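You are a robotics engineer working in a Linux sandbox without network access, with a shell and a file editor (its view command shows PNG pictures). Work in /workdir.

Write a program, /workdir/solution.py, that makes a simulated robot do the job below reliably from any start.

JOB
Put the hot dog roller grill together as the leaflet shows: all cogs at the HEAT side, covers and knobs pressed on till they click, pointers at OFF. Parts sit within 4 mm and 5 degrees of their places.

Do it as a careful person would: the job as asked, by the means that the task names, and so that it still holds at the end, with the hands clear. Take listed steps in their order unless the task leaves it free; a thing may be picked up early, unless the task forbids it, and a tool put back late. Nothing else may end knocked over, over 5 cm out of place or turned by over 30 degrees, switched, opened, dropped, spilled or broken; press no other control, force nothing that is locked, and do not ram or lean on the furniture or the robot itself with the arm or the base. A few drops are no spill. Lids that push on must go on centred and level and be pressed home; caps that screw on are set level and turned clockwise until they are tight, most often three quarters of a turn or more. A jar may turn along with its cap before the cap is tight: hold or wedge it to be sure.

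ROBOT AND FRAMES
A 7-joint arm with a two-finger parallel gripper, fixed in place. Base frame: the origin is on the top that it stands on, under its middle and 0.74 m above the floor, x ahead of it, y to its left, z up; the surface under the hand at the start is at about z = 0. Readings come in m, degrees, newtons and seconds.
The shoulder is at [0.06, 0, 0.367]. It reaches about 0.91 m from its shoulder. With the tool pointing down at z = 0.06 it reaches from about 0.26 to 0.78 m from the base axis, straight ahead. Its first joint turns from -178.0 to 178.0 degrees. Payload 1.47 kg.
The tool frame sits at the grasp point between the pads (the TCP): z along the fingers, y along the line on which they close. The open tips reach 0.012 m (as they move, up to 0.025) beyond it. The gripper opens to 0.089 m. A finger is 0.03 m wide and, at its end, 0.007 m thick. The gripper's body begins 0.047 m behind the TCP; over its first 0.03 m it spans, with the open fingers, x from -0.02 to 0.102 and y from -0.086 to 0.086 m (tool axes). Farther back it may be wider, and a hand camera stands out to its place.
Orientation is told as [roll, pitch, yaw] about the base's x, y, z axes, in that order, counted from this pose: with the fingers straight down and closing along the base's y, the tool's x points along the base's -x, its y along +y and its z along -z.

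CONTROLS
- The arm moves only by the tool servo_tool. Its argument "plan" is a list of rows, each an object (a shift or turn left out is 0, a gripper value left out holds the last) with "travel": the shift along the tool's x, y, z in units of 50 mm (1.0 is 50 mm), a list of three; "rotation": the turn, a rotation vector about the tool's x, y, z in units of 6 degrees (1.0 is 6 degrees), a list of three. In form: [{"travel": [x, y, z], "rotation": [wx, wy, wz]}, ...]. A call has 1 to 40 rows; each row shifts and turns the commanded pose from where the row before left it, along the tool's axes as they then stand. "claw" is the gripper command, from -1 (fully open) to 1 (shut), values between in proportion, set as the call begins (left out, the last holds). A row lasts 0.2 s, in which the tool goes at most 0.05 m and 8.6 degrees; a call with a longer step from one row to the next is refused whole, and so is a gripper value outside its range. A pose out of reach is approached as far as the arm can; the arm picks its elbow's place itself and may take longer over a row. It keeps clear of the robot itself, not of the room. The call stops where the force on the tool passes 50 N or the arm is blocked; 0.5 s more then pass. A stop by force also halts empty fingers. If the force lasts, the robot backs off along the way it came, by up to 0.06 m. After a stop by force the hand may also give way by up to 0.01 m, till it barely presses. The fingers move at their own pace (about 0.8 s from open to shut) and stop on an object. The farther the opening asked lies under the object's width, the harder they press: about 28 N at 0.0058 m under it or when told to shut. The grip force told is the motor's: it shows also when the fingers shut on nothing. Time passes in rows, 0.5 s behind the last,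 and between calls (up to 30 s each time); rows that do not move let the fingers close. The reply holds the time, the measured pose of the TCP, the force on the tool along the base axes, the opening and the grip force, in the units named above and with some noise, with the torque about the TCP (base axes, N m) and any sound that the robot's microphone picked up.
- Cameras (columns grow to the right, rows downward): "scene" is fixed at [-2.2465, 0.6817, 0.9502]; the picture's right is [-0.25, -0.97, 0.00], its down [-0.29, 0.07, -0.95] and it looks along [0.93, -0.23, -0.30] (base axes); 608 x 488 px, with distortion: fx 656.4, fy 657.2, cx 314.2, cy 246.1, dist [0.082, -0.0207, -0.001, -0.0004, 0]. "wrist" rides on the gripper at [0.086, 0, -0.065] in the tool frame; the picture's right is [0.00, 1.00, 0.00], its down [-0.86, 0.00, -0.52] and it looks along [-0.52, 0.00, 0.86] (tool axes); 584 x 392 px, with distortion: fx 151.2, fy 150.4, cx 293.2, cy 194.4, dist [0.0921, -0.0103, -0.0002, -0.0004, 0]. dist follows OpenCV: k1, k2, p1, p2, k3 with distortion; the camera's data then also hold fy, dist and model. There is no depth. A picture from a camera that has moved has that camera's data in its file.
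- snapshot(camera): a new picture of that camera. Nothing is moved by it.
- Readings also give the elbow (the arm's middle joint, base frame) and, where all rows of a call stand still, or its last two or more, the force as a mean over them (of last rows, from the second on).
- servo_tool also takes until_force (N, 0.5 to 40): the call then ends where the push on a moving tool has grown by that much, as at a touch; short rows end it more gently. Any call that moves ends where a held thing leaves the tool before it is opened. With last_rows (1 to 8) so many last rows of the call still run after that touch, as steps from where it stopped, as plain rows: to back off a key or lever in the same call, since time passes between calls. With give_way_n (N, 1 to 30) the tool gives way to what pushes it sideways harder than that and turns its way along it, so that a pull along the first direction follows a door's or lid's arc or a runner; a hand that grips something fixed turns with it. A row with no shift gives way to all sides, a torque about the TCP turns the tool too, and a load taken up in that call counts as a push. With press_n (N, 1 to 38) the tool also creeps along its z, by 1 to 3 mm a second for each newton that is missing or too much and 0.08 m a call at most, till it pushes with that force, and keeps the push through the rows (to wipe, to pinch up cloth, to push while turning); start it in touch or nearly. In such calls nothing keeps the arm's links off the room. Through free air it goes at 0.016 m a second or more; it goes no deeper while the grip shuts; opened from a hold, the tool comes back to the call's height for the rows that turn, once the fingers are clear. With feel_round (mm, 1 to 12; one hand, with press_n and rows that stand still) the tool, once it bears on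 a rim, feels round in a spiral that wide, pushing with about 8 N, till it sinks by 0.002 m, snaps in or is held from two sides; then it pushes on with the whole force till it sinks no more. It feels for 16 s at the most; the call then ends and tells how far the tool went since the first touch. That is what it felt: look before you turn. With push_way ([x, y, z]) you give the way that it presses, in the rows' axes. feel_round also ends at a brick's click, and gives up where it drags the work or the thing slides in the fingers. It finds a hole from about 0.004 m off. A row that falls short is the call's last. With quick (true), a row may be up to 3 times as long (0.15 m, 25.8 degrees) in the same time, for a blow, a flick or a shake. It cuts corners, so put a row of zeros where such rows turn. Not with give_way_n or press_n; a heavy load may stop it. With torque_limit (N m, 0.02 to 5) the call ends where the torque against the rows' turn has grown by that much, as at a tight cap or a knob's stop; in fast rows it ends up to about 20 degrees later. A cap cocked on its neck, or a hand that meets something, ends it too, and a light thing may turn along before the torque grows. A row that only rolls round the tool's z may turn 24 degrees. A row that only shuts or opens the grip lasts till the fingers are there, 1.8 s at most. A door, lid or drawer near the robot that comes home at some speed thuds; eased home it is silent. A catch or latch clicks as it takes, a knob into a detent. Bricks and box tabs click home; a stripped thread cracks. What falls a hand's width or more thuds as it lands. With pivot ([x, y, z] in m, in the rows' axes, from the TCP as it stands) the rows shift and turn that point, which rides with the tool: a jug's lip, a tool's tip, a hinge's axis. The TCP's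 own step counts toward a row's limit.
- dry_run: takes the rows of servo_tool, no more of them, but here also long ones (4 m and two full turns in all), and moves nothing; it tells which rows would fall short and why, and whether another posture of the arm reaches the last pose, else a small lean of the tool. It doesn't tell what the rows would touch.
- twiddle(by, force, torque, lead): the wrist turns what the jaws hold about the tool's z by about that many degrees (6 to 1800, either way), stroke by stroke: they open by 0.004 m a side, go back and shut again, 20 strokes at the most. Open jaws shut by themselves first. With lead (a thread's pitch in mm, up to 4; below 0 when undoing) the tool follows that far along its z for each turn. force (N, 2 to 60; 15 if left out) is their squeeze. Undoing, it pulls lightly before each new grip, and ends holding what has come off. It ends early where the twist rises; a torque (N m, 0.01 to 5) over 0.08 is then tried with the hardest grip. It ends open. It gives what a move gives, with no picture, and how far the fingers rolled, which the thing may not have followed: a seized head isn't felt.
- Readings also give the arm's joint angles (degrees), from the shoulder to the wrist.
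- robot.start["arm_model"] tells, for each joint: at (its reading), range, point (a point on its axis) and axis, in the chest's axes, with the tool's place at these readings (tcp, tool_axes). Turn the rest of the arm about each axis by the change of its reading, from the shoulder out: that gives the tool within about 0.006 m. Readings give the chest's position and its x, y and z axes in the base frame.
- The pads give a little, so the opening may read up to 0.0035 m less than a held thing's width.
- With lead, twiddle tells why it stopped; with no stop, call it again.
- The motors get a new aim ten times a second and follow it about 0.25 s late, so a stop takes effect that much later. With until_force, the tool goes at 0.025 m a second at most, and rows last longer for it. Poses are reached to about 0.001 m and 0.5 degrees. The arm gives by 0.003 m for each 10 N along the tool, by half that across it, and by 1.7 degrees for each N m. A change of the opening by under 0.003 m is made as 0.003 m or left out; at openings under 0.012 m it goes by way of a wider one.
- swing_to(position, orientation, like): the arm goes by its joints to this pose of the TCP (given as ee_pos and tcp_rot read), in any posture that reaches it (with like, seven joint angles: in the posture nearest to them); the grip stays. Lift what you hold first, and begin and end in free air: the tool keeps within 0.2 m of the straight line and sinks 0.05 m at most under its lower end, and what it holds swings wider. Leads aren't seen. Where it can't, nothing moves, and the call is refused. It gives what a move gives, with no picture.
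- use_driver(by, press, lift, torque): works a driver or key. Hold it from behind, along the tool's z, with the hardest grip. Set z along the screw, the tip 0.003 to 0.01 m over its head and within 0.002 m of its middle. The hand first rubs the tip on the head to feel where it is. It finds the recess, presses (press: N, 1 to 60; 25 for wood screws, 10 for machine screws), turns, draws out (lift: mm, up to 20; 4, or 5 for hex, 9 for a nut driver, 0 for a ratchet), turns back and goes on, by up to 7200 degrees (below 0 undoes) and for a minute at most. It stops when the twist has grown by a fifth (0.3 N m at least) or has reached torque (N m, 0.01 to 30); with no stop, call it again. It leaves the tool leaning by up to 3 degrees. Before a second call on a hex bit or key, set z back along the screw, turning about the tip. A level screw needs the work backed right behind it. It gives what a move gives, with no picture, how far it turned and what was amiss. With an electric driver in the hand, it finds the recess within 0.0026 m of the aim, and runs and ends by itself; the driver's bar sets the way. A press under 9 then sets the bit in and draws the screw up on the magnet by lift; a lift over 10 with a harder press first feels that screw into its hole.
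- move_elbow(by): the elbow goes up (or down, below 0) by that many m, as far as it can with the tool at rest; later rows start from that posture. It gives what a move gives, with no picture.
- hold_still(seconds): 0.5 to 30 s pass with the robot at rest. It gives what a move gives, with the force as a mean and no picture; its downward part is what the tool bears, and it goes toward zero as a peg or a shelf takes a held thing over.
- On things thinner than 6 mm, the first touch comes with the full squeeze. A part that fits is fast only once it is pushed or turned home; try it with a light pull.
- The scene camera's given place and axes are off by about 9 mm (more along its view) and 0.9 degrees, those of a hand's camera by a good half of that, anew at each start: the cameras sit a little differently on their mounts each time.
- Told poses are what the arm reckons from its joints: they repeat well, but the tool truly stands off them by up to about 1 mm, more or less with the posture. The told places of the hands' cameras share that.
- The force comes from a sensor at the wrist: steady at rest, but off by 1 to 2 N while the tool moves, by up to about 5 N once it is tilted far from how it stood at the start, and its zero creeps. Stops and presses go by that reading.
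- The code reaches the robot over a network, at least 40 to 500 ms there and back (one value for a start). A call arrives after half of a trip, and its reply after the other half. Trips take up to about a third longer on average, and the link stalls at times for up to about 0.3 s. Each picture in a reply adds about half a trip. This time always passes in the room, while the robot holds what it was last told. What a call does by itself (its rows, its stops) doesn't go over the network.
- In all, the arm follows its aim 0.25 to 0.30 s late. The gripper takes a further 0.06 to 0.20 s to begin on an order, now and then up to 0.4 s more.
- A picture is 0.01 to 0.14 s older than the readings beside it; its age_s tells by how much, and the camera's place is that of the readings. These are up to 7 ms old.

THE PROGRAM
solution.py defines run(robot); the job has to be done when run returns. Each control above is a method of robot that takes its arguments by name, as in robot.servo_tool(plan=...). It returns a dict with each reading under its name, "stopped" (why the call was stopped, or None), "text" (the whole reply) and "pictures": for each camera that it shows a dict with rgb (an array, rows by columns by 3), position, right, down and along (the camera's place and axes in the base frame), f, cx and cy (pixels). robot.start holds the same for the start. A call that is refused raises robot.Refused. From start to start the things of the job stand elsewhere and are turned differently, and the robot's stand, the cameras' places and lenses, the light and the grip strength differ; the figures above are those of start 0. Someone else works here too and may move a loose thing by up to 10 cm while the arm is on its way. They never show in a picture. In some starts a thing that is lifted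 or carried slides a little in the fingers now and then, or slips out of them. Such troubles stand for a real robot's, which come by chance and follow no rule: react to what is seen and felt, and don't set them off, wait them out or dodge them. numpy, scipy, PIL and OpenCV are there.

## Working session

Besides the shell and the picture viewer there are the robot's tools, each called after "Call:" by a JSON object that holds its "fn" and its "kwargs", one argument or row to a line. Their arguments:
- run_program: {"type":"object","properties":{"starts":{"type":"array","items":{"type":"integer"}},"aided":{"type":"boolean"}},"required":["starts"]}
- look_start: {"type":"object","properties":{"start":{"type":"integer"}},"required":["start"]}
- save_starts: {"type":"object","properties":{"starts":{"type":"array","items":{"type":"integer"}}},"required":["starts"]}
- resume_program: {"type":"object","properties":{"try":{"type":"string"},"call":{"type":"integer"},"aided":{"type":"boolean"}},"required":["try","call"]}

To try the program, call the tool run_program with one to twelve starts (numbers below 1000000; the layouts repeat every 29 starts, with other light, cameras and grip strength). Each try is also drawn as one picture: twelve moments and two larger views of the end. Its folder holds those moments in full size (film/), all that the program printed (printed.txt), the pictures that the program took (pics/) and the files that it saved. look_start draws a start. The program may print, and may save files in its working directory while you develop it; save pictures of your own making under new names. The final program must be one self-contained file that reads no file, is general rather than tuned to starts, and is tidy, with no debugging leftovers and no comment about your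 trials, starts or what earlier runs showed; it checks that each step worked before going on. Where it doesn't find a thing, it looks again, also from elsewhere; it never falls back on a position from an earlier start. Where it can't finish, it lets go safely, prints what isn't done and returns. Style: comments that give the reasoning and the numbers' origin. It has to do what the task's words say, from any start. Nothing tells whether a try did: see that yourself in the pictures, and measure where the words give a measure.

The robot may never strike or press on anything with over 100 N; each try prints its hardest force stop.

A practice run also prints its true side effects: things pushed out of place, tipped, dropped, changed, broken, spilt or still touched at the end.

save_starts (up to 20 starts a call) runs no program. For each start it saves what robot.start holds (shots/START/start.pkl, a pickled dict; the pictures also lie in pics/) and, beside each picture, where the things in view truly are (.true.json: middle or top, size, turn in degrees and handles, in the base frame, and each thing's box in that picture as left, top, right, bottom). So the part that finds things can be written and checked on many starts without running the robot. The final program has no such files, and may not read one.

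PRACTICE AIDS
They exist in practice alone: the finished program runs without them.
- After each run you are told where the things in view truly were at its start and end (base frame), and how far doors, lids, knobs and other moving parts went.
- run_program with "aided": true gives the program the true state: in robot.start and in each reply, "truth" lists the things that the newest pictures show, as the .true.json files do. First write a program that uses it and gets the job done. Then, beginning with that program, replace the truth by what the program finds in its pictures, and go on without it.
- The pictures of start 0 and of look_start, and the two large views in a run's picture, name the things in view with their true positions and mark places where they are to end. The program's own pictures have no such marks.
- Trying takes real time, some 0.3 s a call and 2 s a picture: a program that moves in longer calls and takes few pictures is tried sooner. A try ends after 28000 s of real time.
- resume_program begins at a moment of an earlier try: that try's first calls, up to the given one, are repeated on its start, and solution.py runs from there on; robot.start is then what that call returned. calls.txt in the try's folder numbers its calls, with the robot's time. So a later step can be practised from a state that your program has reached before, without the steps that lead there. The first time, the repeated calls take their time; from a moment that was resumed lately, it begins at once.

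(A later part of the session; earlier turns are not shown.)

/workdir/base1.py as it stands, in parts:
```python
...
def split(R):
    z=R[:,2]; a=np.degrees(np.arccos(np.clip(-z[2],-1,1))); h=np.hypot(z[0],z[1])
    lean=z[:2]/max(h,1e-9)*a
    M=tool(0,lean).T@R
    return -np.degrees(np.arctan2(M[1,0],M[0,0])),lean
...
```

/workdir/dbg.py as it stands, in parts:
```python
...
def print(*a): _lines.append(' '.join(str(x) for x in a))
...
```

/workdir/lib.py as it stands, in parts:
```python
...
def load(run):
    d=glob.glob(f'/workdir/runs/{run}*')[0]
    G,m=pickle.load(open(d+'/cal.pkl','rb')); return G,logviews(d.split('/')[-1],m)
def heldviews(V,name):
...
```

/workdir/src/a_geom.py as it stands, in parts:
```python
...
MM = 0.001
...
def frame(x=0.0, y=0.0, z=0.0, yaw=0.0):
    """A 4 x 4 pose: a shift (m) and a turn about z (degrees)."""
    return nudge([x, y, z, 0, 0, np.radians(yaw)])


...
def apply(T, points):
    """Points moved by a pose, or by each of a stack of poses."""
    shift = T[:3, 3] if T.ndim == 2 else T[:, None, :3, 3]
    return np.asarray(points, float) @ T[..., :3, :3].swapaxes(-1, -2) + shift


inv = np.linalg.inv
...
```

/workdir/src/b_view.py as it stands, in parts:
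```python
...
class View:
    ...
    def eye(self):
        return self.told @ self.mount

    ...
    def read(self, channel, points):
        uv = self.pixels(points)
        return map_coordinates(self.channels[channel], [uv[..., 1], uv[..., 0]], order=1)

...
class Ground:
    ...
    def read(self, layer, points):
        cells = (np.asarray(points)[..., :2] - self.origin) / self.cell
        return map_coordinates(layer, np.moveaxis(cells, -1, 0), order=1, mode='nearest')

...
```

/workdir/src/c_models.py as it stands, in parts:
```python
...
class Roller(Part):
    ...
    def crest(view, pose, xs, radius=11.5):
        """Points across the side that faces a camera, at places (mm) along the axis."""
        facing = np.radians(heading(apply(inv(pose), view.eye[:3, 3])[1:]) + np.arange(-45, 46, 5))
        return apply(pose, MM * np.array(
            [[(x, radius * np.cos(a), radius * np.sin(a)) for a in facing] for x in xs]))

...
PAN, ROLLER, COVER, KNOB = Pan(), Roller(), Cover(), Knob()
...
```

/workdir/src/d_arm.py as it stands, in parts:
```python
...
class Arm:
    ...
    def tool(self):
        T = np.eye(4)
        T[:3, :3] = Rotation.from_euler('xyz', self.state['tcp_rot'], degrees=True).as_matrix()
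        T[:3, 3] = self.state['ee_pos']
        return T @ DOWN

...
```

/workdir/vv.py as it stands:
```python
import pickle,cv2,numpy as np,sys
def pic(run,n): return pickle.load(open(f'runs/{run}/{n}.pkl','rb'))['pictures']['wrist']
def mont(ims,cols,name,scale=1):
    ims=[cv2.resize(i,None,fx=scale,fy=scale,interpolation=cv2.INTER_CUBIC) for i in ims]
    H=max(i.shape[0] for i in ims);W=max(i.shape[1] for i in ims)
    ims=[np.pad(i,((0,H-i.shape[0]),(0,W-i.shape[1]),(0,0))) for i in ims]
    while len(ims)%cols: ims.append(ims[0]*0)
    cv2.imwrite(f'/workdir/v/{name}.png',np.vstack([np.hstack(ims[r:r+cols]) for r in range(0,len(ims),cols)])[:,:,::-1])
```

```bash
cd /workdir && for s in 136 138 142 143 119 127; do echo "--- $s"; grep -E "^==|refind \[|stock roller|Trouble" runs/036_start$s/trace.txt | awk '/== bearing/{exit}{print}' | cut -c1-150 | head -48; done
```

```text
--- 136
== drip pan 1
    stock roller [0.155 0.31  0.024] 48 0.71
    stock roller [0.12  0.341 0.024] -133 0.7
    stock roller [0.224 0.246 0.024] -133 0.68
    stock roller [0.19  0.278 0.024] 48 0.65
    stock roller [ 0.97  -0.17   0.024] 53 0.46
    stock roller [0.074 0.39  0.024] 44 0.44
  refind [-0.6  0.5  0. ] -0.2 1.0 1.0 TRUE[0.2 -1.0 0.0] yaw-0.1 tilt0
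  refind [-0.1  0.6  0. ] 0.1 1.0 0.9 TRUE[0.3 -1.6 0.0] yaw-0.2 tilt0
== roller 2
  refind [ -0.1  -0.5 -10.5] -0.0 1.0 0.72 TRUE[-1.6 1.4 10.5] yaw0.9 tilt3
  refind [ 0.3 -0.6  0. ] 0.1 1.0 0.59 TRUE[-1.8 2.0 10.5] yaw0.8 tilt3
== roller 3
  refind [ 13.2  -5.5 -10.5] -0.9 1.0 0.67 TRUE[6.9 -0.8 9.5] yaw0.3 tilt17
  refind [ 7.7  0.2 10.5] 0.3 1.0 0.49 TRUE[-0.8 -1.0 -1.0] yaw0.0 tilt17
== roller 4
  refind [21.3 -6.   0. ] -0.8 1.0 0.74 TRUE[-0.5 0.3 -1.0] yaw0.2 tilt11
  refind [-12.2   0.8 -10.5] 0.4 1.0 0.6 TRUE[11.6 -0.6 9.5] yaw-0.2 tilt11
Trouble with the roller: it is not in its place.
== roller 4
    stock roller [0.604 0.086 0.014] 135 0.43
  refind [-0.  0.  0.] 0.0 1.0 0.0 TRUE[-0.1 0.4 -0.2] yaw0.3 tilt13
  refind [ 3.3  0.4 -0.4] 0.1 1.0 0.36 TRUE[-3.4 -0.1 0.3] yaw0.2 tilt13
== roller 4
  refind [-3.6  0.9  0. ] 0.8 1.0 0.58 TRUE[1.5 -0.8 0.5] yaw-0.8 tilt11
  refind [ 2.3 -0.4 -0. ] -0.3 1.0 0.46 TRUE[-0.8 -0.5 0.5] yaw-0.5 tilt11
== roller 5
  refind [  0.    0.  -10.5] 0.0 1.0 0.0 TRUE[-22.4 5.3 9.5] yaw0.1 tilt7
Trouble with the roller: it is not where it was seen.
== roller 5
    stock roller [0.105 0.386 0.024] 47 0.73
    stock roller [0.139 0.353 0.024] -133 0.73
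  refind [ 0.7 -0.7 -0. ] -0.6 1.0 0.72 TRUE[-0.2 0.6 -1.0] yaw0.3 tilt10
  refind [-0.2 -0.1  0. ] 0.1 1.0 0.63 TRUE[-0.0 0.8 -1.0] yaw0.2 tilt10
== roller 6
  refind [  0.2   0.5 -10.5] -0.0 1.0 0.75 TRUE[-1.0 0.7 9.5] yaw0.1 tilt9
  refind [0.2 0.1 0. ] -0.1 1.0 0.67 TRUE[-1.2 0.5 9.5] yaw0.2 tilt9
--- 138
== drip pan 1
    stock roller [0.321 0.155 0.024] 179 0.73
    stock roller [0.321 0.062 0.024] 0 0.73
    stock roller [0.373 0.312 0.014] -12 0.73
    stock roller [0.322 0.11  0.024] 0 0.72
    stock roller [0.322 0.015 0.024] 180 0.63
  refind [-1.3  0.4  0. ] 0.2 1.0 0.92 TRUE[0.3 -0.9 0.0] yaw-0.0 tilt0
  refind [-0. -0.  0.] 0.0 1.0 0.48 TRUE[-84.1 -47.0 0.0] yaw-0.0 tilt0
Trouble with the drip pan: it is not where it was seen.
== drip pan 1
  refind [-0.7  0.2  0. ] -0.1 1.0 0.82 TRUE[0.4 -0.8 -0.0] yaw0.2 tilt0
  refind [-0.3  0.1  0. ] 0.0 1.0 0.81 TRUE[0.7 -0.9 -0.0] yaw0.1 tilt0
== roller 2
  refind [ 0.2  3.5 10.5] -1.0 1.0 0.43 TRUE[0.3 -2.6 -10.0] yaw1.4 tilt1
  refind [ -0.7  -1.6 -10.5] 2.1 1.0 0.44 TRUE[1.0 -1.0 0.5] yaw-0.7 tilt1
== roller 3
  refind [ 1.  -1.3  0. ] -0.2 1.0 0.75 TRUE[-0.5 -0.0 0.0] yaw0.3 tilt3
  refind [ 0.3 -0.   0. ] 0.0 1.0 0.69 TRUE[-0.7 0.0 0.0] yaw0.3 tilt3
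== roller 4
  refind [ 1.4 -1.5  0. ] -0.2 1.0 0.64 TRUE[-1.0 -0.1 0.0] yaw0.3 tilt3
  refind [-13.2   1.2 -10.5] 0.0 1.0 0.61 TRUE[12.2 -1.3 10.5] yaw0.3 tilt3
Trouble with the roller: it is not in its place.
== roller 4
    stock roller [0.321 0.015 0.024] 180 0.48
  refind [ 7.  -3.7 -0.4] 5.2 1.0 0.23 TRUE[-7.4 6.1 10.7] yaw-5.0 tilt9
  refind [0. 0. 0.] -0.0 1.0 0.0 TRUE[-0.9 1.6 10.3] yaw0.2 tilt9
== roller 5
  refind [ -0.1  -2.  -10.5] -0.1 1.0 0.65 TRUE[-0.5 1.2 10.5] yaw0.7 tilt2
  refind [0.4 0.1 0. ] 0.0 1.0 0.6 TRUE[-0.9 1.2 10.5] yaw0.7 tilt2
Trouble with the roller: it does not go in.
== roller 5
    stock roller [ 0.137 -0.287  0.014] 90 0.47
  refind [3.2 2.2 0. ] 0.8 1.0 0.54 TRUE[-0.5 -2.5 0.5] yaw-0.8 tilt11
  refind [-0.3 -0.1  0. ] -0.2 1.0 0.47 TRUE[-0.2 -2.4 0.5] yaw-0.7 tilt11
== roller 6
  refind [  0.7  -0.1 -10.5] 0.2 1.0 0.59 TRUE[-0.1 0.1 10.5] yaw0.2 tilt2
  refind [-0.  -1.2 10.5] 0.0 1.0 0.5 TRUE[-0.1 1.3 0.0] yaw0.2 tilt2
== roller 6
  refind [-7.7 14.4  0. ] -1.3 1.0 0.6 TRUE[-0.2 1.1 9.5] yaw0.6 tilt11
  refind [0.2 0.1 0. ] 0.1 1.0 0.47 TRUE[-0.4 1.0 9.5] yaw0.5 tilt11
--- 142
== drip pan 1
    stock roller [ 0.511 -0.117  0.014] 91 0.68
    stock roller [0.372 0.202 0.024] 160 0.66
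    stock roller [0.385 0.241 0.024] -16 0.63
    stock roller [0.327 0.065 0.024] 162 0.61
    stock roller [0.358 0.154 0.024] -18 0.6
    stock roller [0.343 0.11  0.024] -18 0.58
  refind [-0.5  1.2  0. ] 0.2 1.0 0.99 TRUE[0.2 -0.4 0.0] yaw-0.4 tilt0
  refind [0.3 0.1 0. ] -0.0 1.0 0.95 TRUE[-0.1 -0.5 0.0] yaw-0.4 tilt0
== roller 2
  refind [ 0.1  0.9 -0. ] 0.6 1.0 0.62 TRUE[1.2 -0.2 0.0] yaw-0.2 tilt3
  refind [  0.4  -2.  -10.5] -0.3 1.0 0.6 TRUE[0.7 1.8 10.5] yaw0.2 tilt3
== roller 3
  refind [  0.1   1.8 -10.5] -0.6 1.0 0.63 TRUE[-2.4 -1.8 10.5] yaw0.3 tilt2
  refind [-0.5 -0.  10.5] 0.1 1.0 0.58 TRUE[-1.9 -1.8 0.0] yaw0.2 tilt2
== roller 4
  refind [-1.2  2.3  0. ] -0.4 1.0 0.66 TRUE[-1.9 0.4 0.0] yaw0.3 tilt2
  refind [-11.8   0.9 -10.5] 0.3 1.0 0.64 TRUE[9.9 -0.5 10.5] yaw0.0 tilt2
Trouble with the roller: it is not in its place.
== roller 4
    stock roller [ 0.507 -0.125  0.014] 91 0.64
    stock roller [ 0.513 -0.311  0.014] 91 0.64
  refind [ 3.   7.1 -0.3] -4.0 1.0 0.34 TRUE[-4.4 -8.1 -0.4] yaw3.6 tilt12
  refind [-0.   7.4  0.1] -3.9 1.0 0.31 TRUE[-1.3 -8.2 -0.8] yaw3.5 tilt12
== roller 4
  refind [-1.5 -1.3  0. ] -0.8 1.0 0.64 TRUE[2.0 1.7 0.5] yaw0.8 tilt11
  refind [ 2.4 -0.   0. ] 0.1 1.0 0.63 TRUE[-0.4 1.7 0.5] yaw0.7 tilt11
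== roller 5
  refind [ 0.4  6.1 -0. ] -1.8 1.0 0.74 TRUE[-2.1 -0.3 0.0] yaw0.3 tilt3
  refind [-11.6  -0.1 -10.5] -0.2 1.0 0.69 TRUE[9.5 -0.2 10.5] yaw0.4 tilt3
== roller 5
  refind [-6.2  5.2  0. ] 2.2 1.0 0.41 TRUE[16.3 -7.2 11.4] yaw-2.6 tilt17
  refind [12.3  6.5  0. ] 1.9 1.0 0.31 TRUE[-2.3 -7.8 11.4] yaw-2.3 tilt17
== roller 6
  refind [ 1.  -0.9 -0. ] 1.0 1.0 0.74 TRUE[0.9 1.1 0.0] yaw0.6 tilt2
  refind [0.2 0.  0. ] 0.0 1.0 0.65 TRUE[0.7 1.1 0.0] yaw0.6 tilt2
--- 143
== drip pan 1
    stock roller [0.265 0.07  0.024] -26 0.78
    stock roller [0.281 0.114 0.014] -26 0.75
    stock roller [0.324 0.197 0.024] -25 0.68
    stock roller [0.304 0.154 0.024] 154 0.63
    stock roller [0.243 0.027 0.024] 154 0.6
  refind [0.7 1.1 0. ] -0.1 1.0 0.9 TRUE[-0.1 -0.5 0.0] yaw-0.2 tilt0
  refind [ 0.1 -0.1  0. ] 0.1 1.0 0.94 TRUE[-0.2 -0.4 0.0] yaw-0.3 tilt0
== roller 2
  refind [3.9 1.2 0. ] -1.4 1.0 0.62 TRUE[-0.9 -0.0 0.0] yaw0.4 tilt3
  refind [ 0.  -0.8  0. ] 0.2 1.0 0.62 TRUE[-0.9 0.8 0.0] yaw0.3 tilt3
== roller 3
  refind [ -0.6  -2.1 -10.5] -1.0 1.0 0.65 TRUE[-0.4 1.9 10.5] yaw0.6 tilt3
  refind [0.3 0.4 0. ] 0.2 1.0 0.57 TRUE[-0.7 1.5 10.5] yaw0.4 tilt3
== roller 4
  refind [-12.  -12.6 -10.5] -0.7 1.0 0.63 TRUE[31.2 0.3 9.5] yaw0.6 tilt34
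  refind [16.4  0.7  0. ] 0.4 1.0 0.5 TRUE[14.8 -0.5 9.5] yaw0.1 tilt34
Trouble with the roller: it is not in its place.
== roller 4
    stock roller [ 0.458 -0.275  0.014] -89 0.63
    stock roller [ 0.457 -0.185  0.014] -89 0.62
  refind [ 0. -0.  0.] 0.0 1.0 0.0 TRUE[-0.3 -0.2 -1.2] yaw-0.1 tilt34
  refind [ 0. -0.  0.] 0.0 1.0 0.0 TRUE[-0.3 -0.2 -1.2] yaw-0.1 tilt34
== roller 4
  refind [ 0.4 -0.5  0. ] -1.0 1.0 0.62 TRUE[0.1 2.8 0.5] yaw1.0 tilt34
  refind [-0.1  0.6 -0. ] 0.3 1.0 0.63 TRUE[0.2 2.2 0.5] yaw0.7 tilt34
== roller 5
  refind [-21.   9.   0.] -1.8 1.0 0.55 TRUE[-1.3 2.7 -1.0] yaw1.9 tilt11
  refind [-0.2  2.   0. ] 1.5 1.0 0.56 TRUE[-1.1 0.8 -1.0] yaw0.4 tilt11
== roller 6
  refind [ 14.3 -12.1   0. ] 0.0 1.0 0.61 TRUE[10.8 -0.3 10.5] yaw-0.1 tilt1
  refind [12.3  0.7 10.5] -0.1 1.0 0.56 TRUE[-1.5 -1.1 0.0] yaw-0.0 tilt1
--- 119
== drip pan 1
    stock roller [0.263 0.063 0.024] -4 0.74
    stock roller [0.267 0.108 0.024] 175 0.63
    stock roller [0.259 0.016 0.024] -4 0.61
    stock roller [ 0.255 -0.033  0.024] 176 0.59
    stock roller [0.269 0.177 0.014] 0 0.49
  refind [ 0.2 -0.5  0. ] -0.1 1.0 0.99 TRUE[-1.3 -0.3 -0.0] yaw-0.0 tilt0
  refind [0.1 0.1 0. ] 0.0 1.0 0.98 TRUE[-1.4 -0.4 -0.0] yaw-0.0 tilt0
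== roller 2
  refind [-10.4  -6.8   0. ] 4.7 1.0 0.22 TRUE[10.5 -15.5 10.5] yaw-8.3 tilt3
Trouble with the roller: it is not where it was seen.
== roller 2
    stock roller [ 0.255 -0.03   0.024] 176 0.78
    stock roller [0.27  0.157 0.024] -4 0.77
    stock roller [0.266 0.109 0.024] 176 0.75
    stock roller [0.263 0.062 0.024] -4 0.75
    stock roller [0.259 0.015 0.024] -4 0.63
    stock roller [ 0.17  -0.027  0.024] -2 0.47
  refind [ 0.4 -0.6 -0. ] -0.1 1.0 0.79 TRUE[-0.7 0.0 0.0] yaw0.4 tilt3
  refind [-0.2 -0.   0. ] -0.0 1.0 0.66 TRUE[-0.5 0.1 0.0] yaw0.4 tilt3
== roller 3
  refind [-0.1  0.2  0. ] -0.3 1.0 0.65 TRUE[-0.0 -0.7 0.0] yaw0.6 tilt2
  refind [0.1 0.1 0. ] 0.1 1.0 0.59 TRUE[-0.1 -0.8 0.0] yaw0.6 tilt2
== roller 4
  refind [  0.3  -2.4 -10.5] -0.4 1.0 0.69 TRUE[-0.9 1.9 10.5] yaw0.6 tilt2
  refind [0.3 0.7 0. ] -0.2 1.0 0.62 TRUE[-1.2 1.2 10.5] yaw0.8 tilt2
== roller 5
  refind [  1.2   1.2 -10.5] -0.1 1.0 0.77 TRUE[-1.7 -0.5 10.5] yaw0.6 tilt2
  refind [-1.9 -0.6 10.5] 0.4 1.0 0.49 TRUE[0.2 0.2 0.0] yaw0.2 tilt2
== roller 6
  refind [-0.6  0.7  0. ] -0.1 1.0 0.64 TRUE[-0.6 -0.2 0.0] yaw0.4 tilt2
  refind [  0.3  -2.6 -10.5] -0.3 1.0 0.55 TRUE[-0.9 2.4 10.5] yaw0.7 tilt2
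--- 127
== drip pan 1
    stock roller [0.631 0.208 0.024] -51 0.71
    stock roller [0.702 0.268 0.024] 129 0.67
    stock roller [0.74  0.298 0.024] -51 0.65
    stock roller [0.669 0.24  0.024] -50 0.64
    stock roller [ 0.651 -0.061  0.014] -135 0.62
    stock roller [-0.011 -0.34   0.024] 134 0.55
    stock roller [ 0.518 -0.195  0.014] -135 0.53
    stock roller [0.593 0.179 0.024] 130 0.53
  refind [-2.5 -1.6  0. ] 0.1 1.0 1.0 TRUE[0.1 1.0 0.0] yaw-0.0 tilt0
  refind [-0.2 -0.   0. ] -0.0 1.0 0.96 TRUE[0.3 1.0 0.0] yaw-0.0 tilt0
== roller 2
  refind [-0.3 -0.6  0. ] -0.0 1.0 0.61 TRUE[0.9 0.7 0.0] yaw0.0 tilt3
  refind [0.1 0.1 0. ] 0.3 1.0 0.56 TRUE[0.8 0.6 0.0] yaw-0.2 tilt3
== roller 3
  refind [-0.1 -4.6  0. ] -0.6 1.0 0.64 TRUE[0.8 0.4 0.0] yaw-0.3 tilt3
  refind [0.1 0.  0. ] 0.0 1.0 0.59 TRUE[0.8 0.4 0.0] yaw-0.3 tilt3
== roller 4
  refind [-0.2  1.   0. ] -0.5 1.0 0.67 TRUE[-0.6 1.2 -1.0] yaw-0.0 tilt3
  refind [ 0.1 -0.1 -0. ] -0.1 1.0 0.65 TRUE[-0.7 1.3 -1.0] yaw0.1 tilt3
== roller 5
  refind [ -0.6  -0.7 -10.5] 0.3 1.0 0.66 TRUE[0.3 -2.6 9.5] yaw-0.7 tilt4
  refind [ 0.  -1.3 10.5] -0.4 1.0 0.63 TRUE[0.2 -1.3 -1.0] yaw-0.3 tilt4
== roller 6
  refind [ 12.5  -1.3 -10.5] -4.6 1.0 0.14 TRUE[-32.4 -582.5 72.5] yaw99.8 tilt11
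Trouble with the roller: it is not where it was seen.
== roller 6
    stock roller [0.592 0.178 0.024] 129 0.76
    stock roller [ 0.514 -0.2    0.014] -135 0.72
  refind [ -0.4  -1.4 -10.5] -0.2 1.0 0.59 TRUE[-0.1 3.1 10.5] yaw0.1 tilt3
  refind [-0.1 -0.2 10.5] -0.1 1.0 0.53 TRUE[-0.0 3.3 0.0] yaw0.3 tilt3
```

```bash
cd /workdir && awk '/^== roller 4/{n++} n>=2{print} /^== roller 5/{if(n>=2)exit}' runs/036_start138/trace.txt | grep -v -E "swing|snap" | cut -c1-230 | tail -42; echo; awk '/^== roller 5/{n++} n>=1{print} /^== roller 6/{if(n>=1)exit}' runs/036_start142/trace.txt | grep -v -E "swing|snap" | cut -c1-200 | tail -52
```

```text
== roller 4
  #155 servo plan=3 t325 [312.0 -165.7 279.8] [0.2 -0.1 146.6] F[-0.1 0.0 -0.3] M[0.01 -0.02 0.00] g27.5 q[-32 -31 -1 153 -1 58 1]  
  refind grill [0.  0.1 0. ] 0.98
  survey False [(0.37, -38.0, 100.0), (0.37, -38.0, 10.0), (0.27, -26.0, -80.0), (0.27, -14.0, -80.0)]
  #158 servo plan=3 t330 [348.4 -226.0 219.9] [-0.1 0.3 42.0] F[-0.2 0.7 0.3] M[-0.08 -0.04 0.01] g27.5 q[-40 -10 2 147 0 43 100]  
  #161 servo plan=3 t334 [348.2 -225.7 219.5] [0.0 -0.2 132.0] F[-0.1 0.2 0.1] M[-0.04 -0.02 0.01] g27.5 q[-36 -10 -3 147 -1 43 10]  
  #164 servo plan=3 t339 [299.7 -117.1 219.8] [0.1 -0.1 -126.2] F[-0.1 0.2 0.3] M[-0.02 -0.02 0.01] g27.5 q[-26 -33 0 165 0 47 -80]  
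  #167 servo plan=3 t342 [318.0 -64.7 219.8] [0.1 -0.2 -113.8] F[-0.3 0.6 0.2] M[-0.09 -0.04 0.01] g27.5 q[-14 -33 1 166 0 47 -80]  
    strays [('[340 -179 88]', 0.58, 0), ('[344 -175 108]', 0.52, 0), ('[344 -175 107]', 0.49, 0), ('[344 -170 130]', 0.45, 0), ('[323 -132 140]', 0.41, 0)]
    stock bearing cover [ 0.346 -0.457  0.   ] 77 0.99
    stock roller [0.321 0.015 0.024] 180 0.48
  #171 servo plan=3 t378 [334.8 -193.9 205.5] [-20.1 3.2 91.0] F[-0.2 0.5 -0.1] M[-0.06 -0.04 -0.02] g27.5 q[-24 -24 -16 169 14 17 36]  
  refind [ 7.  -3.7 -0.4] 5.2 1.0 0.23 TRUE[-7.4 6.1 10.7] yaw-5.0 tilt9
  plan fit [0.34 -35.20 0.11 53.39 18.07 9.15] [0.33 -32.67 0.10 55.69 0.00 0.00]
  #173 servo plan=1 claw=0.19 t381 [334.8 -193.9 205.5] [-20.1 3.2 91.0] F[-0.2 0.4 0.0] M[-0.07 -0.03 -0.03] g35.5 q[-24 -24 -16 169 14 17 36]  
  #174 servo plan=5 t383 [334.3 -193.8 140.5] [-20.1 3.2 91.0] F[-0.3 0.0 -0.3] M[0.00 -0.07 0.00] g35.5 q[26 -10 -57 167 48 0 8]  
  refind [0. 0. 0.] -0.0 1.0 0.0 TRUE[-0.9 1.6 10.3] yaw0.2 tilt9
  #176 servo plan=3 t385 [334.1 -193.4 135.7] [-20.2 3.2 91.0] F[-0.2 0.0 0.0] M[-0.01 -0.03 0.00] g35.5 q[36 -10 -68 166 50 -2 6]  
  #177 servo plan=8 until=5 t387 [334.5 -193.9 105.5] [-20.1 3.2 91.0] F[0.1 -0.1 -0.3] M[0.01 -0.02 0.01] g35.5 q[72 -20 -105 166 45 -13 5]  
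  #178 servo plan=1 claw=1.0 t389 [337.2 -194.3 107.6] [-20.4 3.6 91.6] F[3.7 1.0 4.2] M[-0.16 -0.14 0.21] g22.4 q[71 -20 -104 165 45 -13 5]  
  #179 servo plan=6 t391 [334.8 -194.1 125.5] [-20.1 3.3 90.9] F[-0.2 -0.4 -1.5] M[0.03 -0.03 0.02] g22.4 q[54 -13 -86 166 48 -6 6]  
  grip [-5.7  0.  -0. ] [ 0.  0. -0.] 1.0 TRUE[4.1 -1.0 -10.7] yaw-0.9 tilt17
  route [(0.34, -35, 155), (0.34, -33, 155), (0.34, -33, 155)]
  #181 servo plan=4 t393 [334.2 -193.3 154.9] [-20.1 3.3 90.9] F[0.1 -0.2 -1.5] M[-0.01 -0.01 0.00] g22.4 q[0 -12 -34 168 36 4 18]  
  #184 servo plan=5 until=8 t398 [343.1 -186.5 142.8] [0.0 -0.1 91.6] F[-0.2 0.1 -1.2] M[-0.03 -0.03 0.01] g22.4 q[-31 -2 -2 156 0 27 55]  
  grip [0.2 0.  0. ] [-0. -0.  0.] 1.0 TRUE[4.0 -1.1 -10.0] yaw0.4 tilt35
  local grill [0.1 0.2 0.9] 0.06 0.97 253
  #186 servo plan=3 t399 [343.1 -186.6 140.2] [0.0 -0.1 91.6] F[-0.1 0.0 -1.2] M[-0.01 -0.02 0.01] g22.4 q[-31 -2 -2 156 0 26 55]  
  #187 servo plan=22 until=6 give_=2 t404 [342.3 -187.0 108.2] [0.0 0.5 91.4] F[-0.5 0.1 -1.4] M[-0.04 -0.06 0.01] g22.4 q[-31 5 -3 156 -1 18 56] stopped in row 19: TOUCH 
  touch at [ 0.7 -0.7  1.5] 0.6
  #188 servo plan=1 claw=0.37 t405 [342.2 -187.2 108.7] [0.0 0.5 91.4] F[-2.0 -0.8 1.0] M[-0.04 0.02 -0.02] g27.2 q[-31 5 -3 156 -1 18 56]  
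  #189 servo plan=7 t407 [342.9 -187.5 153.7] [0.0 0.5 91.4] F[-0.4 0.4 -0.4] M[-0.05 -0.06 0.00] g27.5 q[-30 -4 -3 156 -1 28 56]  
  #190 servo plan=3 t409 [342.9 -187.6 174.8] [0.0 0.5 91.4] F[-0.1 0.3 -0.5] M[-0.05 -0.02 0.00] g27.5 q[-30 -8 -3 155 -2 33 56]  
  #191 servo plan=3 t410 [342.8 -187.6 174.7] [0.0 0.5 91.4] F[-0.3 0.3 -0.3] M[-0.05 -0.04 0.01] g27.5 q[-30 -8 -3 155 -2 33 56]  
  local grill [0.3 0.4 1. ] 0.04 0.93 313
  RESULT roller False [ 0. -0.  0.] 0.0 TRUE[5.2 0.4 12.0] yaw-0.6 tilt34
== roller 5

  #212 servo plan=1 claw=1.0 t426 [391.7 245.7 32.9] [-0.2 0.1 161.8] F[-0.2 0.6 4.0] M[-0.11 0.03 -0.01] g22.4 q[36 29 0 139 -0 12 55]  
  #213 servo plan=6 t428 [391.2 245.4 51.2] [0.0 0.0 161.8] F[0.2 1.2 -1.0] M[-0.19 0.03 -0.02] g22.4 q[36 25 0 140 -0 15 55]  
  grip [-7. -0.  0.] [0. 0. 0.] 0.0 TRUE[16.6 0.4 -11.2] yaw0.2 tilt4
  route [(0.41, 37, 87), (0.35, 16, 87), (0.34, 2, 87), (0.34, 2, 156), (0.3, -44, 156)]
  #215 servo plan=4 t430 [391.2 245.3 87.4] [0.0 0.0 161.8] F[0.2 1.2 -1.0] M[-0.19 0.02 -0.02] g22.4 q[36 19 0 141 -0 20 55]  
  #218 servo plan=6 t435 [397.8 11.4 156.5] [0.0 0.1 142.6] F[0.3 1.1 -1.0] M[-0.18 0.05 -0.01] g22.4 q[3 -5 -1 156 -0 29 39]  
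  #221 servo plan=5 until=8 t439 [273.1 -207.5 142.3] [0.1 0.0 96.3] F[0.2 1.1 -0.8] M[-0.18 0.04 -0.01] g22.4 q[-43 -9 -1 164 -0 26 40]  
  grip [-7.  0.  0.] [ 0.  0. -0.] 0.0 TRUE[16.4 0.4 -11.1] yaw-0.3 tilt4
  local grill [-0.3 -0.3  0.2] 0.01 0.99 225
  #223 servo plan=3 t441 [273.3 -207.3 139.8] [0.1 0.0 96.3] F[0.4 1.0 -0.9] M[-0.17 0.06 -0.02] g22.4 q[-43 -9 -1 164 -0 25 40]  
  #224 servo plan=22 until=6 give_=2 t445 [273.0 -207.6 113.2] [0.0 0.9 96.2] F[-0.1 1.2 -0.8] M[-0.20 0.05 0.01] g22.4 q[-43 -2 -1 165 -2 17 42] stopped in row 16: TOUCH 
  touch at [0.2 0.2 7.6] 0.9
  #225 servo plan=1 claw=0.37 t446 [273.3 -208.0 113.1] [0.0 1.0 96.2] F[0.2 1.2 0.5] M[-0.18 0.05 -0.02] g27.5 q[-43 -2 -1 165 -2 17 42]  
  #226 servo plan=7 t448 [272.8 -207.4 158.0] [-0.1 1.0 96.2] F[0.1 1.2 0.4] M[-0.18 0.03 -0.02] g27.5 q[-43 -14 -1 164 -2 29 41]  
  #227 servo plan=3 t450 [273.0 -207.9 174.2] [0.0 0.9 96.2] F[0.3 1.1 0.3] M[-0.17 0.05 -0.02] g27.5 q[-43 -17 -1 164 -2 33 41]  
  #228 servo plan=3 t451 [273.1 -207.9 174.2] [0.0 0.9 96.2] F[0.2 1.1 0.4] M[-0.17 0.04 -0.02] g27.5 q[-43 -17 -1 164 -2 33 41]  
  local grill [-0.2 -0.1  0.6] 0.04 1.0 261
  RESULT roller False [0. 0. 0.] -0.0 TRUE[10.1 -1.5 12.0] yaw-0.3 tilt18
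  #230 servo plan=1 claw=1.0 t453 [273.1 -207.9 174.1] [0.0 0.9 96.2] F[0.2 1.0 0.3] M[-0.16 0.04 -0.02] g0.0 q[-43 -17 -1 164 -2 33 41]  
  #232 servo plan=8 until=8 t456 [271.3 -191.8 147.6] [0.1 0.3 96.1] F[0.4 1.0 0.4] M[-0.15 0.07 -0.01] g0.0 q[-42 -13 -1 166 -1 27 42]  
  #233 servo plan=18 until=3 t459 [271.5 -192.0 134.7] [0.1 0.3 96.1] F[0.0 1.4 1.1] M[-0.19 0.06 -0.02] g0.0 q[-42 -10 -1 166 -1 23 43] stopped in row 9: TOUCH 
  #234 servo plan=3 t460 [271.5 -191.3 165.2] [0.1 0.0 96.1] F[0.3 1.3 0.4] M[-0.19 0.05 -0.02] g0.0 q[-41 -17 -1 166 -1 32 42]  
  felt 12.2 False
== roller 5
  #235 servo plan=3 t468 [271.3 -191.5 175.3] [0.1 -0.1 96.1] F[0.3 1.1 0.4] M[-0.17 0.06 -0.02] g0.0 q[-41 -20 -1 165 -1 35 42]  
  #238 servo plan=3 t472 [264.5 -208.4 202.6] [-29.9 0.0 96.4] F[0.8 1.3 0.3] M[-0.18 0.13 -0.10] g0.0 q[-31 -35 -33 174 21 26 4]  
  refind [-6.2  5.2  0. ] 2.2 1.0 0.41 TRUE[16.3 -7.2 11.4] yaw-2.6 tilt17
  plan fit [0.29 -45.62 0.10 38.03 18.48 23.63] [0.30 -44.27 0.10 39.43 -0.00 -0.00]
  #240 servo plan=1 claw=0.19 t476 [264.5 -208.3 202.5] [-29.9 0.0 96.4] F[0.8 1.3 0.2] M[-0.19 0.13 -0.10] g35.9 q[-31 -35 -33 174 21 26 4]  
  #241 servo plan=5 t478 [263.9 -209.0 136.8] [-29.8 0.0 96.3] F[0.7 1.2 0.2] M[-0.17 0.12 -0.09] g35.9 q[6 -25 -66 173 39 7 -16]  
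  refind [12.3  6.5  0. ] 1.9 1.0 0.31 TRUE[-2.3 -7.8 11.4] yaw-2.3 tilt17
  #243 servo plan=3 t480 [264.3 -208.7 131.9] [-29.9 0.0 96.3] F[0.5 1.3 0.3] M[-0.18 0.10 -0.10] g35.9 q[10 -26 -71 173 40 5 -18]  
  #244 servo plan=8 until=5 t482 [264.4 -208.9 102.6] [-29.9 0.0 96.3] F[0.5 1.1 0.4] M[-0.15 0.11 -0.08] g35.9 q[31 -32 -94 171 41 -5 -23]  
  #245 servo plan=1 claw=1.0 t484 [267.9 -208.9 105.1] [-30.2 0.7 97.5] F[9.0 2.7 6.1] M[-0.39 0.03 0.31] g23.5 q[31 -32 -93 171 40 -5 -24]  
  #246 servo plan=7 t486 [263.9 -208.3 122.4] [-29.8 0.1 96.3] F[0.5 1.3 -1.0] M[-0.20 0.11 -0.11] g22.7 q[18 -27 -79 172 41 2 -20]  
  grip [-7.  0. -0.] [-0. -0.  0.] 0.0 TRUE[16.1 -1.2 -12.2] yaw-3.3 tilt20
  route [(0.29, -46, 147), (0.29, -45, 147), (0.29, -45, 153), (0.3, -44, 153)]
  #248 servo plan=4 t488 [263.8 -208.3 147.1] [-30.3 0.0 96.3] F[0.6 1.4 -1.0] M[-0.21 0.12 -0.11] g22.7 q[-3 -26 -59 174 38 10 -14]  
  #250 servo plan=3 t491 [267.6 -208.3 153.4] [-20.1 0.0 96.2] F[0.4 1.3 -1.0] M[-0.21 0.08 -0.08] g22.7 q[-20 -19 -33 172 26 15 6]  
  #253 servo plan=4 until=8 t495 [274.9 -207.4 143.1] [-0.1 -0.2 96.2] F[0.4 1.4 -0.7] M[-0.22 0.07 -0.02] g22.4 q[-42 -9 -2 164 -0 26 40]  
  grip [-7. -0. -0.] [ 0. -0.  0.] 0.0 TRUE[16.6 -1.3 -12.4] yaw-0.2 tilt49
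  local grill [-0.3 -0.2  0.1] 0.01 0.98 227
  #255 servo plan=3 t496 [275.0 -207.3 141.0] [-0.1 -0.2 96.2] F[0.3 1.1 -0.7] M[-0.18 0.06 -0.02] g22.4 q[-42 -9 -2 164 -0 25 40]  
  #256 servo plan=22 until=6 give_=2 t501 [273.4 -207.6 106.8] [0.0 -0.3 96.5] F[-0.4 1.1 0.9] M[-0.28 0.03 -0.08] g22.4 q[-42 -0 -3 164 0 17 39] stopped in row 19: TOUCH 
  touch at [ 0.2 -1.   0.2] 0.4
  #257 servo plan=1 claw=0.37 t502 [273.0 -207.7 107.0] [0.1 -0.3 96.5] F[-2.0 0.8 1.3] M[-0.18 0.07 -0.02] g27.3 q[-42 -0 -3 164 0 17 39]  
  #258 servo plan=7 t505 [273.5 -207.9 152.4] [0.0 -0.3 96.5] F[0.1 1.1 0.4] M[-0.17 0.03 -0.03] g27.5 q[-42 -12 -3 163 -1 28 40]  
  #259 servo plan=3 t506 [272.8 -207.6 174.9] [0.0 -0.3 96.5] F[0.3 1.3 0.4] M[-0.20 0.05 -0.03] g27.5 q[-42 -17 -3 163 -1 34 40]  
  #260 servo plan=3 t508 [272.8 -207.5 174.9] [0.0 -0.3 96.5] F[0.3 1.3 0.3] M[-0.19 0.05 -0.02] g27.5 q[-42 -17 -3 163 -1 34 40]  
  local grill [-0.4 -0.1  0.3] 0.06 1.0 281
  RESULT roller False [0. 0. 0.] 0.0 TRUE[10.1 -1.5 12.0] yaw-0.3 tilt36
== roller 6
```

```bash
cd /workdir && for f in runs/03[456]*/trace.txt runs/02[78]*/trace.txt; do awk '/^==/{k=$2} k=="roller" && /^  grip/{print}' $f; done | sed -E 's/.*\] ([0-9.]+) TRUE\[([^]]*)\].*/\1 \2/' | awk '{z=($4>5||$4<-5)?"zoff":"zok"; x=($2>3||$2<-3)?"xoff":"xok"; print $1,z,x}' | sort | uniq -c
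```

```text
     12 0.0 zoff xoff
      1 0.04 zok xoff
      2 0.07 zok xoff
      1 0.07 zok xok
      1 0.1 zok xoff
      1 0.29 zok xok
      1 0.34 zok xok
      1 0.48 zok xok
      1 0.56 zok xok
      1 0.64 zok xok
      2 0.68 zok xok
      1 0.7 zok xok
      1 0.73 zok xok
      1 0.74 zok xok
      1 0.79 zok xok
      1 0.8 zok xok
      1 0.83 zok xok
      1 0.84 zok xok
      1 0.86 zok xok
      1 0.93 zok xok
      1 0.94 zok xok
      1 0.95 zok xok
      1 0.98 zok xok
      1 1 zoff xoff
      4 1 zoff xok
      5 1 zok xoff
     51 1 zok xok
      5 1.0 zoff xoff
     28 1.0 zoff xok
      1 1.0 zok xoff
    126 1.0 zok xok
```

```bash
cd /workdir && cat > t36.py <<'E'
from lib import *
res=[]
for d in sorted(glob.glob('runs/036*')+glob.glob('runs/028_start6[246]')+glob.glob('runs/027*')):
    G,V=load(d.split('/')[-1])
    for i,v,p,t in heldviews(V,'roller'):
        # truth is rounded to 1 mm / 1 degree: centre it across the fingers
        q=inv(v.tool)@p; q[1,3]=0; p=v.tool@q
        if abs((inv(v.tool)@p)[1,0])>0.1: continue
        out=[]
        for lo,hi in ((-7,7),(-15,12),(-20,15)):
          for off in (0,):
            pose=p@frame(off*MM)
            outward = np.sign(apply(inv(pose), v.eye[:3, 3])[0]); s=np.arange(lo,hi,0.1)
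            light = v.read('red', ROLLER.crest(v, pose, outward * (s + (99.6 if outward > 0 else 89.3))))
            change = abs(gaussian_filter1d(light, 3, axis=0, order=1, mode='nearest')).mean(1)
            peaks = (change > 1.6) & (change >= np.roll(change, -1))
            out.append(s[peaks.argmax()] if peaks.any() else 99)
        res.append(out+[outward,change[:150].max(),change[170:230].max()])
        if max(abs(np.array(out)))>2.5: print(d,i,np.round(res[-1],1))
res=np.array(res); print(len(res),np.percentile(res[:,4],[50,90,99,100]),np.percentile(res[:,5],[0,1,10,50]))
E
python3 t36.py
```

```text
runs/027_start39 420 [-5.1 -5.1 -5.1 -1.   1.7  0.2]
runs/027_start39 424 [-4.2 -4.2 -4.2 -1.   1.   1.2]
runs/036_start132 157 [-2.5 -2.5 -2.5 -1.   0.2  8.2]
runs/036_start136 169 [-5.2 -5.2 -5.2  1.   3.7  2.2]
runs/036_start138 180 [-3.7 -3.7 -3.7  1.   0.6  3.3]
229 [0.32827476 0.49678477 1.01304336 3.69267273] [0.17302901 1.93560346 3.59206972 6.13237572]
```

```bash
cd /workdir && grep -n -m1 -B12 -A22 "the way is blocked" runs/036_start143/trace.txt | cut -c1-200; echo; awk '/^== roller 6/{n++} n>=1{print} /fingers missed/{if(n>=1)exit}' runs/036_start125/trace.txt | grep -v -E "  #" | cut -c1-220;  awk '/^== control knob 9/{n++} n>=1{print} /^== control knob 10/{exit}' runs/036_start133/trace.txt | grep -v -E "  #" | cut -c1-220
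```

```text
488-  #355 servo plan=6 until=8 t666 [173.8 -113.4 132.1] [-0.1 -5.9 173.5] F[0.2 0.1 -0.4] M[-0.01 0.03 0.01] g31.3 q[0 -67 -71 181 -70 72 7]  
489-  #356 snap
490-  grip [ 0. -0. -0.] [-0. -0. -0.] 1.0 TRUE[0.7 -0.2 -0.7] yaw0.5 tilt0
491-  local grill [-0.4 -0.5 -0.1] 0.12 0.99 116
492-  #357 servo plan=3 t667 [173.8 -113.3 129.5] [-0.1 -5.9 173.5] F[0.2 0.0 -0.5] M[0.00 0.03 0.02] g31.3 q[1 -68 -73 181 -72 74 8]  
493-  #358 servo plan=30 until=6 give_=2 t673 [173.7 -112.8 79.8] [-0.1 -5.9 173.5] F[0.6 0.9 1.3] M[-0.01 0.02 0.00] g31.3 q[13 -56 -94 178 -91 62 16] stopped in row 27: TOUCH 
494-  touch at [-0.3  0.1  0.8] 0.1
495-  #359 servo plan=10 press=14 push_=[0.1027925367872468, 0.001736083042353561, 0.9947013020985305] give_=3 t676 [174.0 -112.5 78.5] [-0.1 -5.9 173.5] F[0.5 1.4 12.1] M[-0.02 0.07 -0.01] g31.3 q[14
496-  #360 servo plan=1 claw=0.1 t678 [173.9 -112.5 78.5] [0.0 -5.9 173.5] F[0.1 0.1 -0.1] M[-0.01 0.01 0.01] g40.1 q[14 -56 -94 178 -91 61 17]  
497-  #361 servo plan=7 t680 [172.8 -112.8 120.4] [-0.1 -5.9 173.5] F[0.3 0.0 -0.5] M[0.00 0.06 0.00] g40.1 q[2 -66 -76 181 -75 71 9]  
498-  draw out [ 12. -16.   0.]
499-  #362 servo plan=4 t682 [186.2 -128.2 120.5] [0.0 -5.9 173.5] F[0.1 0.2 -0.4] M[-0.02 0.01 0.00] g40.1 q[9 -62 -78 176 -75 69 11]  
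500:Trouble with the control knob: the way is blocked.
501-== control knob 9
502-  #363 servo plan=4 t684 [185.4 -128.1 174.9] [-0.1 -5.9 173.5] F[0.1 -0.2 -0.4] M[0.04 0.02 0.00] g40.1 q[5 -73 -61 175 -59 81 7]  
503-  #364 swing  t685 [277.5 -200.6 280.1] [0.2 -0.1 137.2] F[-0.1 0.1 -0.5] M[0.00 -0.01 0.00] g40.1 q[8 -46 -46 152 -34 68 30]  
504-  #365 servo plan=3 t686 [277.2 -200.8 280.2] [0.0 -0.1 137.1] F[0.3 0.1 -0.6] M[-0.02 0.04 0.02] g40.1 q[8 -46 -46 152 -34 68 30]  
505-  #366 snap
506-  refind grill [-0.8 -0.3  0. ] 0.93
507-  survey False [(0.37, -50.0, 100.0), (0.27, -50.0, 100.0), (0.27, -38.0, -80.0), (0.37, -26.0, -80.0)]
508-  #367 swing  t690 [294.9 -280.5 220.2] [0.0 -0.1 29.8] F[0.2 0.3 -0.3] M[-0.05 0.02 0.01] g40.1 q[-8 -14 -42 147 -13 44 110]  
509-  #368 servo plan=3 t691 [295.1 -280.3 220.4] [0.0 -0.1 30.0] F[0.1 0.2 -0.2] M[-0.03 0.00 0.01] g40.1 q[-8 -14 -42 147 -13 44 110]  
510-  #369 snap
511-  #370 swing  t692 [230.9 -203.4 220.1] [-0.2 -0.3 30.0] F[0.2 -0.2 -0.5] M[0.04 0.03 0.00] g40.1 q[-31 -35 -21 165 -15 49 112]  
512-  #371 servo plan=3 t694 [230.9 -203.6 220.0] [-0.1 -0.2 30.0] F[0.4 0.0 -0.4] M[0.02 0.04 0.00] g40.1 q[-31 -35 -21 165 -15 49 112]  
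513-  #372 snap
514-  #373 swing  t697 [251.5 -184.9 219.9] [0.1 0.0 126.1] F[0.0 0.1 -0.4] M[-0.01 -0.01 0.00] g40.1 q[-38 -33 -6 165 -5 47 14]  
515-  #374 swing  t700 [269.7 -163.6 219.7] [0.0 -0.2 -137.9] F[0.3 -0.2 -0.3] M[0.03 0.04 0.01] g40.1 q[-37 -33 -1 166 -1 47 -79]  
516-  #375 servo plan=3 t701 [269.7 -163.7 219.8] [0.0 -0.2 -138.0] F[0.3 0.1 -0.5] M[-0.01 0.03 0.00] g40.1 q[-37 -33 -1 165 -1 47 -79]  
517-  #376 snap
518-  #377 swing  t703 [389.4 -160.7 219.9] [-0.1 0.0 -126.2] F[0.0 0.1 -0.4] M[-0.02 -0.02 0.00] g40.1 q[-29 -10 3 147 1 43 -80]  
519-  #378 servo plan=3 t704 [389.0 -160.3 219.8] [0.0 0.1 -126.2] F[0.1 0.3 -0.2] M[-0.04 0.01 0.01] g40.1 q[-29 -10 3 147 1 43 -80]  
520-  #379 snap
521-    strays [('[172 -113 61]', 0.93, 0), ('[172 -113 61]', 0.93, 0), ('[345 -102 101]', 0.45, 1), ('[173 -152 120]', 0.22, 0)]
522-  #380 swing  t717 [274.3 -152.8 199.4] [-0.4 -2.8 -155.5] F[0.3 0.2 -0.4] M[-0.04 0.04 0.00] g40.1 q[-36 -28 2 166 -2 44 -57]  

== roller 6
  refind [ 9.4 -3.2 10.5] -1.2 1.0 0.28 TRUE[-327.9 422.8 62.0] yaw-0.3 tilt11
Trouble with the roller: it is not where it was seen.
== roller 6
  survey False [(0.43, -115.0, -100.0), (0.43, -103.0, 80.0), (0.53, -103.0, 80.0), (0.53, -103.0, -100.0)]
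  draw out [50.  1.  0.]
    strays [('[195 -136 72]', 0.77, 0), ('[79 -273 117]', 0.26, 0), ('[82 -293 79]', 0.23, 0), ('[96 -241 34]', 0.22, 0), ('[108 -219 21]', 0.21, 0)]
  refind [-0.  0.  0.] -0.0 1.0 0.0 TRUE[-34.0 52.7 24.3] yaw26.9 tilt11
  plan park [0.20 -49.33 0.09 67.66 1.24 -4.47] [0.29 -83.11 0.03 126.89 6.00 8.00]
  refind [-0.  0.  0.] -0.0 1.0 0.0 TRUE[-34.0 52.7 24.3] yaw26.9 tilt11
Trouble with the roller: the fingers missed it.
== control knob 9
  refind [ 0.4 -0.8  0. ] -4.2 1.0 1.0 TRUE[0.4 0.3 0.0] yaw1.4 tilt0
  plan fit [0.47 -63.32 0.03 84.92 0.00 0.00] [0.20 38.38 0.08 17.22 0.00 0.00]
  refind [-0.1 -0.2  0. ] -1.4 1.0 1.0 TRUE[0.4 0.6 0.0] yaw1.6 tilt0
  grip [0. 0. 0.] [-0. -0.  0.] 1.0 TRUE[0.9 0.1 -0.0] yaw0.6 tilt0
  route [(0.47, -63, 83), (0.25, -38, 83), (0.25, -38, 83), (0.25, -38, 159), (0.2, 38, 159)]
Trouble with the control knob: the arm fell short.
== control knob 9
  route [(0.2, 38, 148), (0.2, 38, 148), (0.2, 38, 159), (0.35, 38, 159), (0.4, 35, 159)]
  refind grill [ 0.1 -0.3  0. ] 0.98
  survey False [(0.43, 29.0, -10.0), (0.43, 41.0, 80.0), (0.33, 41.0, -10.0), (0.33, 41.0, -100.0)]
    stock control knob [0.389 0.23  0.   ] 31 1.0
  refind [1.2 1.  0. ] 6.7 1.0 1.0 TRUE[0.2 0.5 0.0] yaw2.9 tilt0
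  plan fit [0.31 -93.48 0.03 -127.20 0.00 0.00] [0.20 38.38 0.08 42.22 0.00 0.00]
  refind [ 0.  -0.2  0. ] -1.2 1.0 0.98 TRUE[0.2 0.7 -0.0] yaw1.5 tilt0
  grip [0. 0. 0.] [0. 0. 0.] 1.0 TRUE[0.1 -0.2 0.5] yaw0.4 tilt0
  route [(0.31, -93, 83), (0.25, -60, 83), (0.24, -40, 83), (0.24, -40, 159), (0.2, 38, 159)]
Trouble with the control knob: the arm fell short.
== control knob 9
  route [(0.2, 38, 148), (0.21, 41, 148), (0.21, 41, 159), (0.25, 50, 159), (0.3, 50, 159)]
  refind grill [-0.1 -0.3  0. ] 1.0
  survey False [(0.27, 46.0, -80.0), (0.27, 46.0, 10.0), (0.37, 58.0, 10.0), (0.27, 58.0, 100.0)]
    stock control knob [0.389 0.23  0.   ] 30 0.95
  refind [-0.1 -0.3  0. ] -1.7 1.0 1.0 TRUE[0.4 0.1 0.0] yaw2.6 tilt0
  plan fit [0.40 35.19 0.03 -40.13 -4.59 -3.87] [0.21 38.42 0.08 -2.75 -5.99 -0.29]
  refind [ 0.  -0.3  0. ] -3.2 1.0 0.98 TRUE[0.3 0.4 0.0] yaw3.8 tilt0
  grip [0. 0. 0.] [-0.  0.  0.] 1.0 TRUE[1.2 -0.3 -0.1] yaw-0.4 tilt0
  route [(0.4, 35, 84), (0.35, 38, 84), (0.35, 38, 84), (0.35, 38, 160), (0.21, 38, 160)]
  grip [0. 0. 0.] [ 0. -0.  0.] 1.0 TRUE[1.0 0.4 -0.4] yaw-0.2 tilt0
  local grill [ 0.5 -0.  -0.1] -0.01 0.99 100
  touch at [-0.1 -0.7  1.1] 0.2
  local grill [0.2 0.  0.1] 0.02 0.96 161
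    fitted 0.96 [1.1]
  RESULT control knob True [-0.3 -0.1 -0. ] -0.5 TRUE[0.1 0.1 -0.4] yaw-0.2 tilt0
== control knob 10
```

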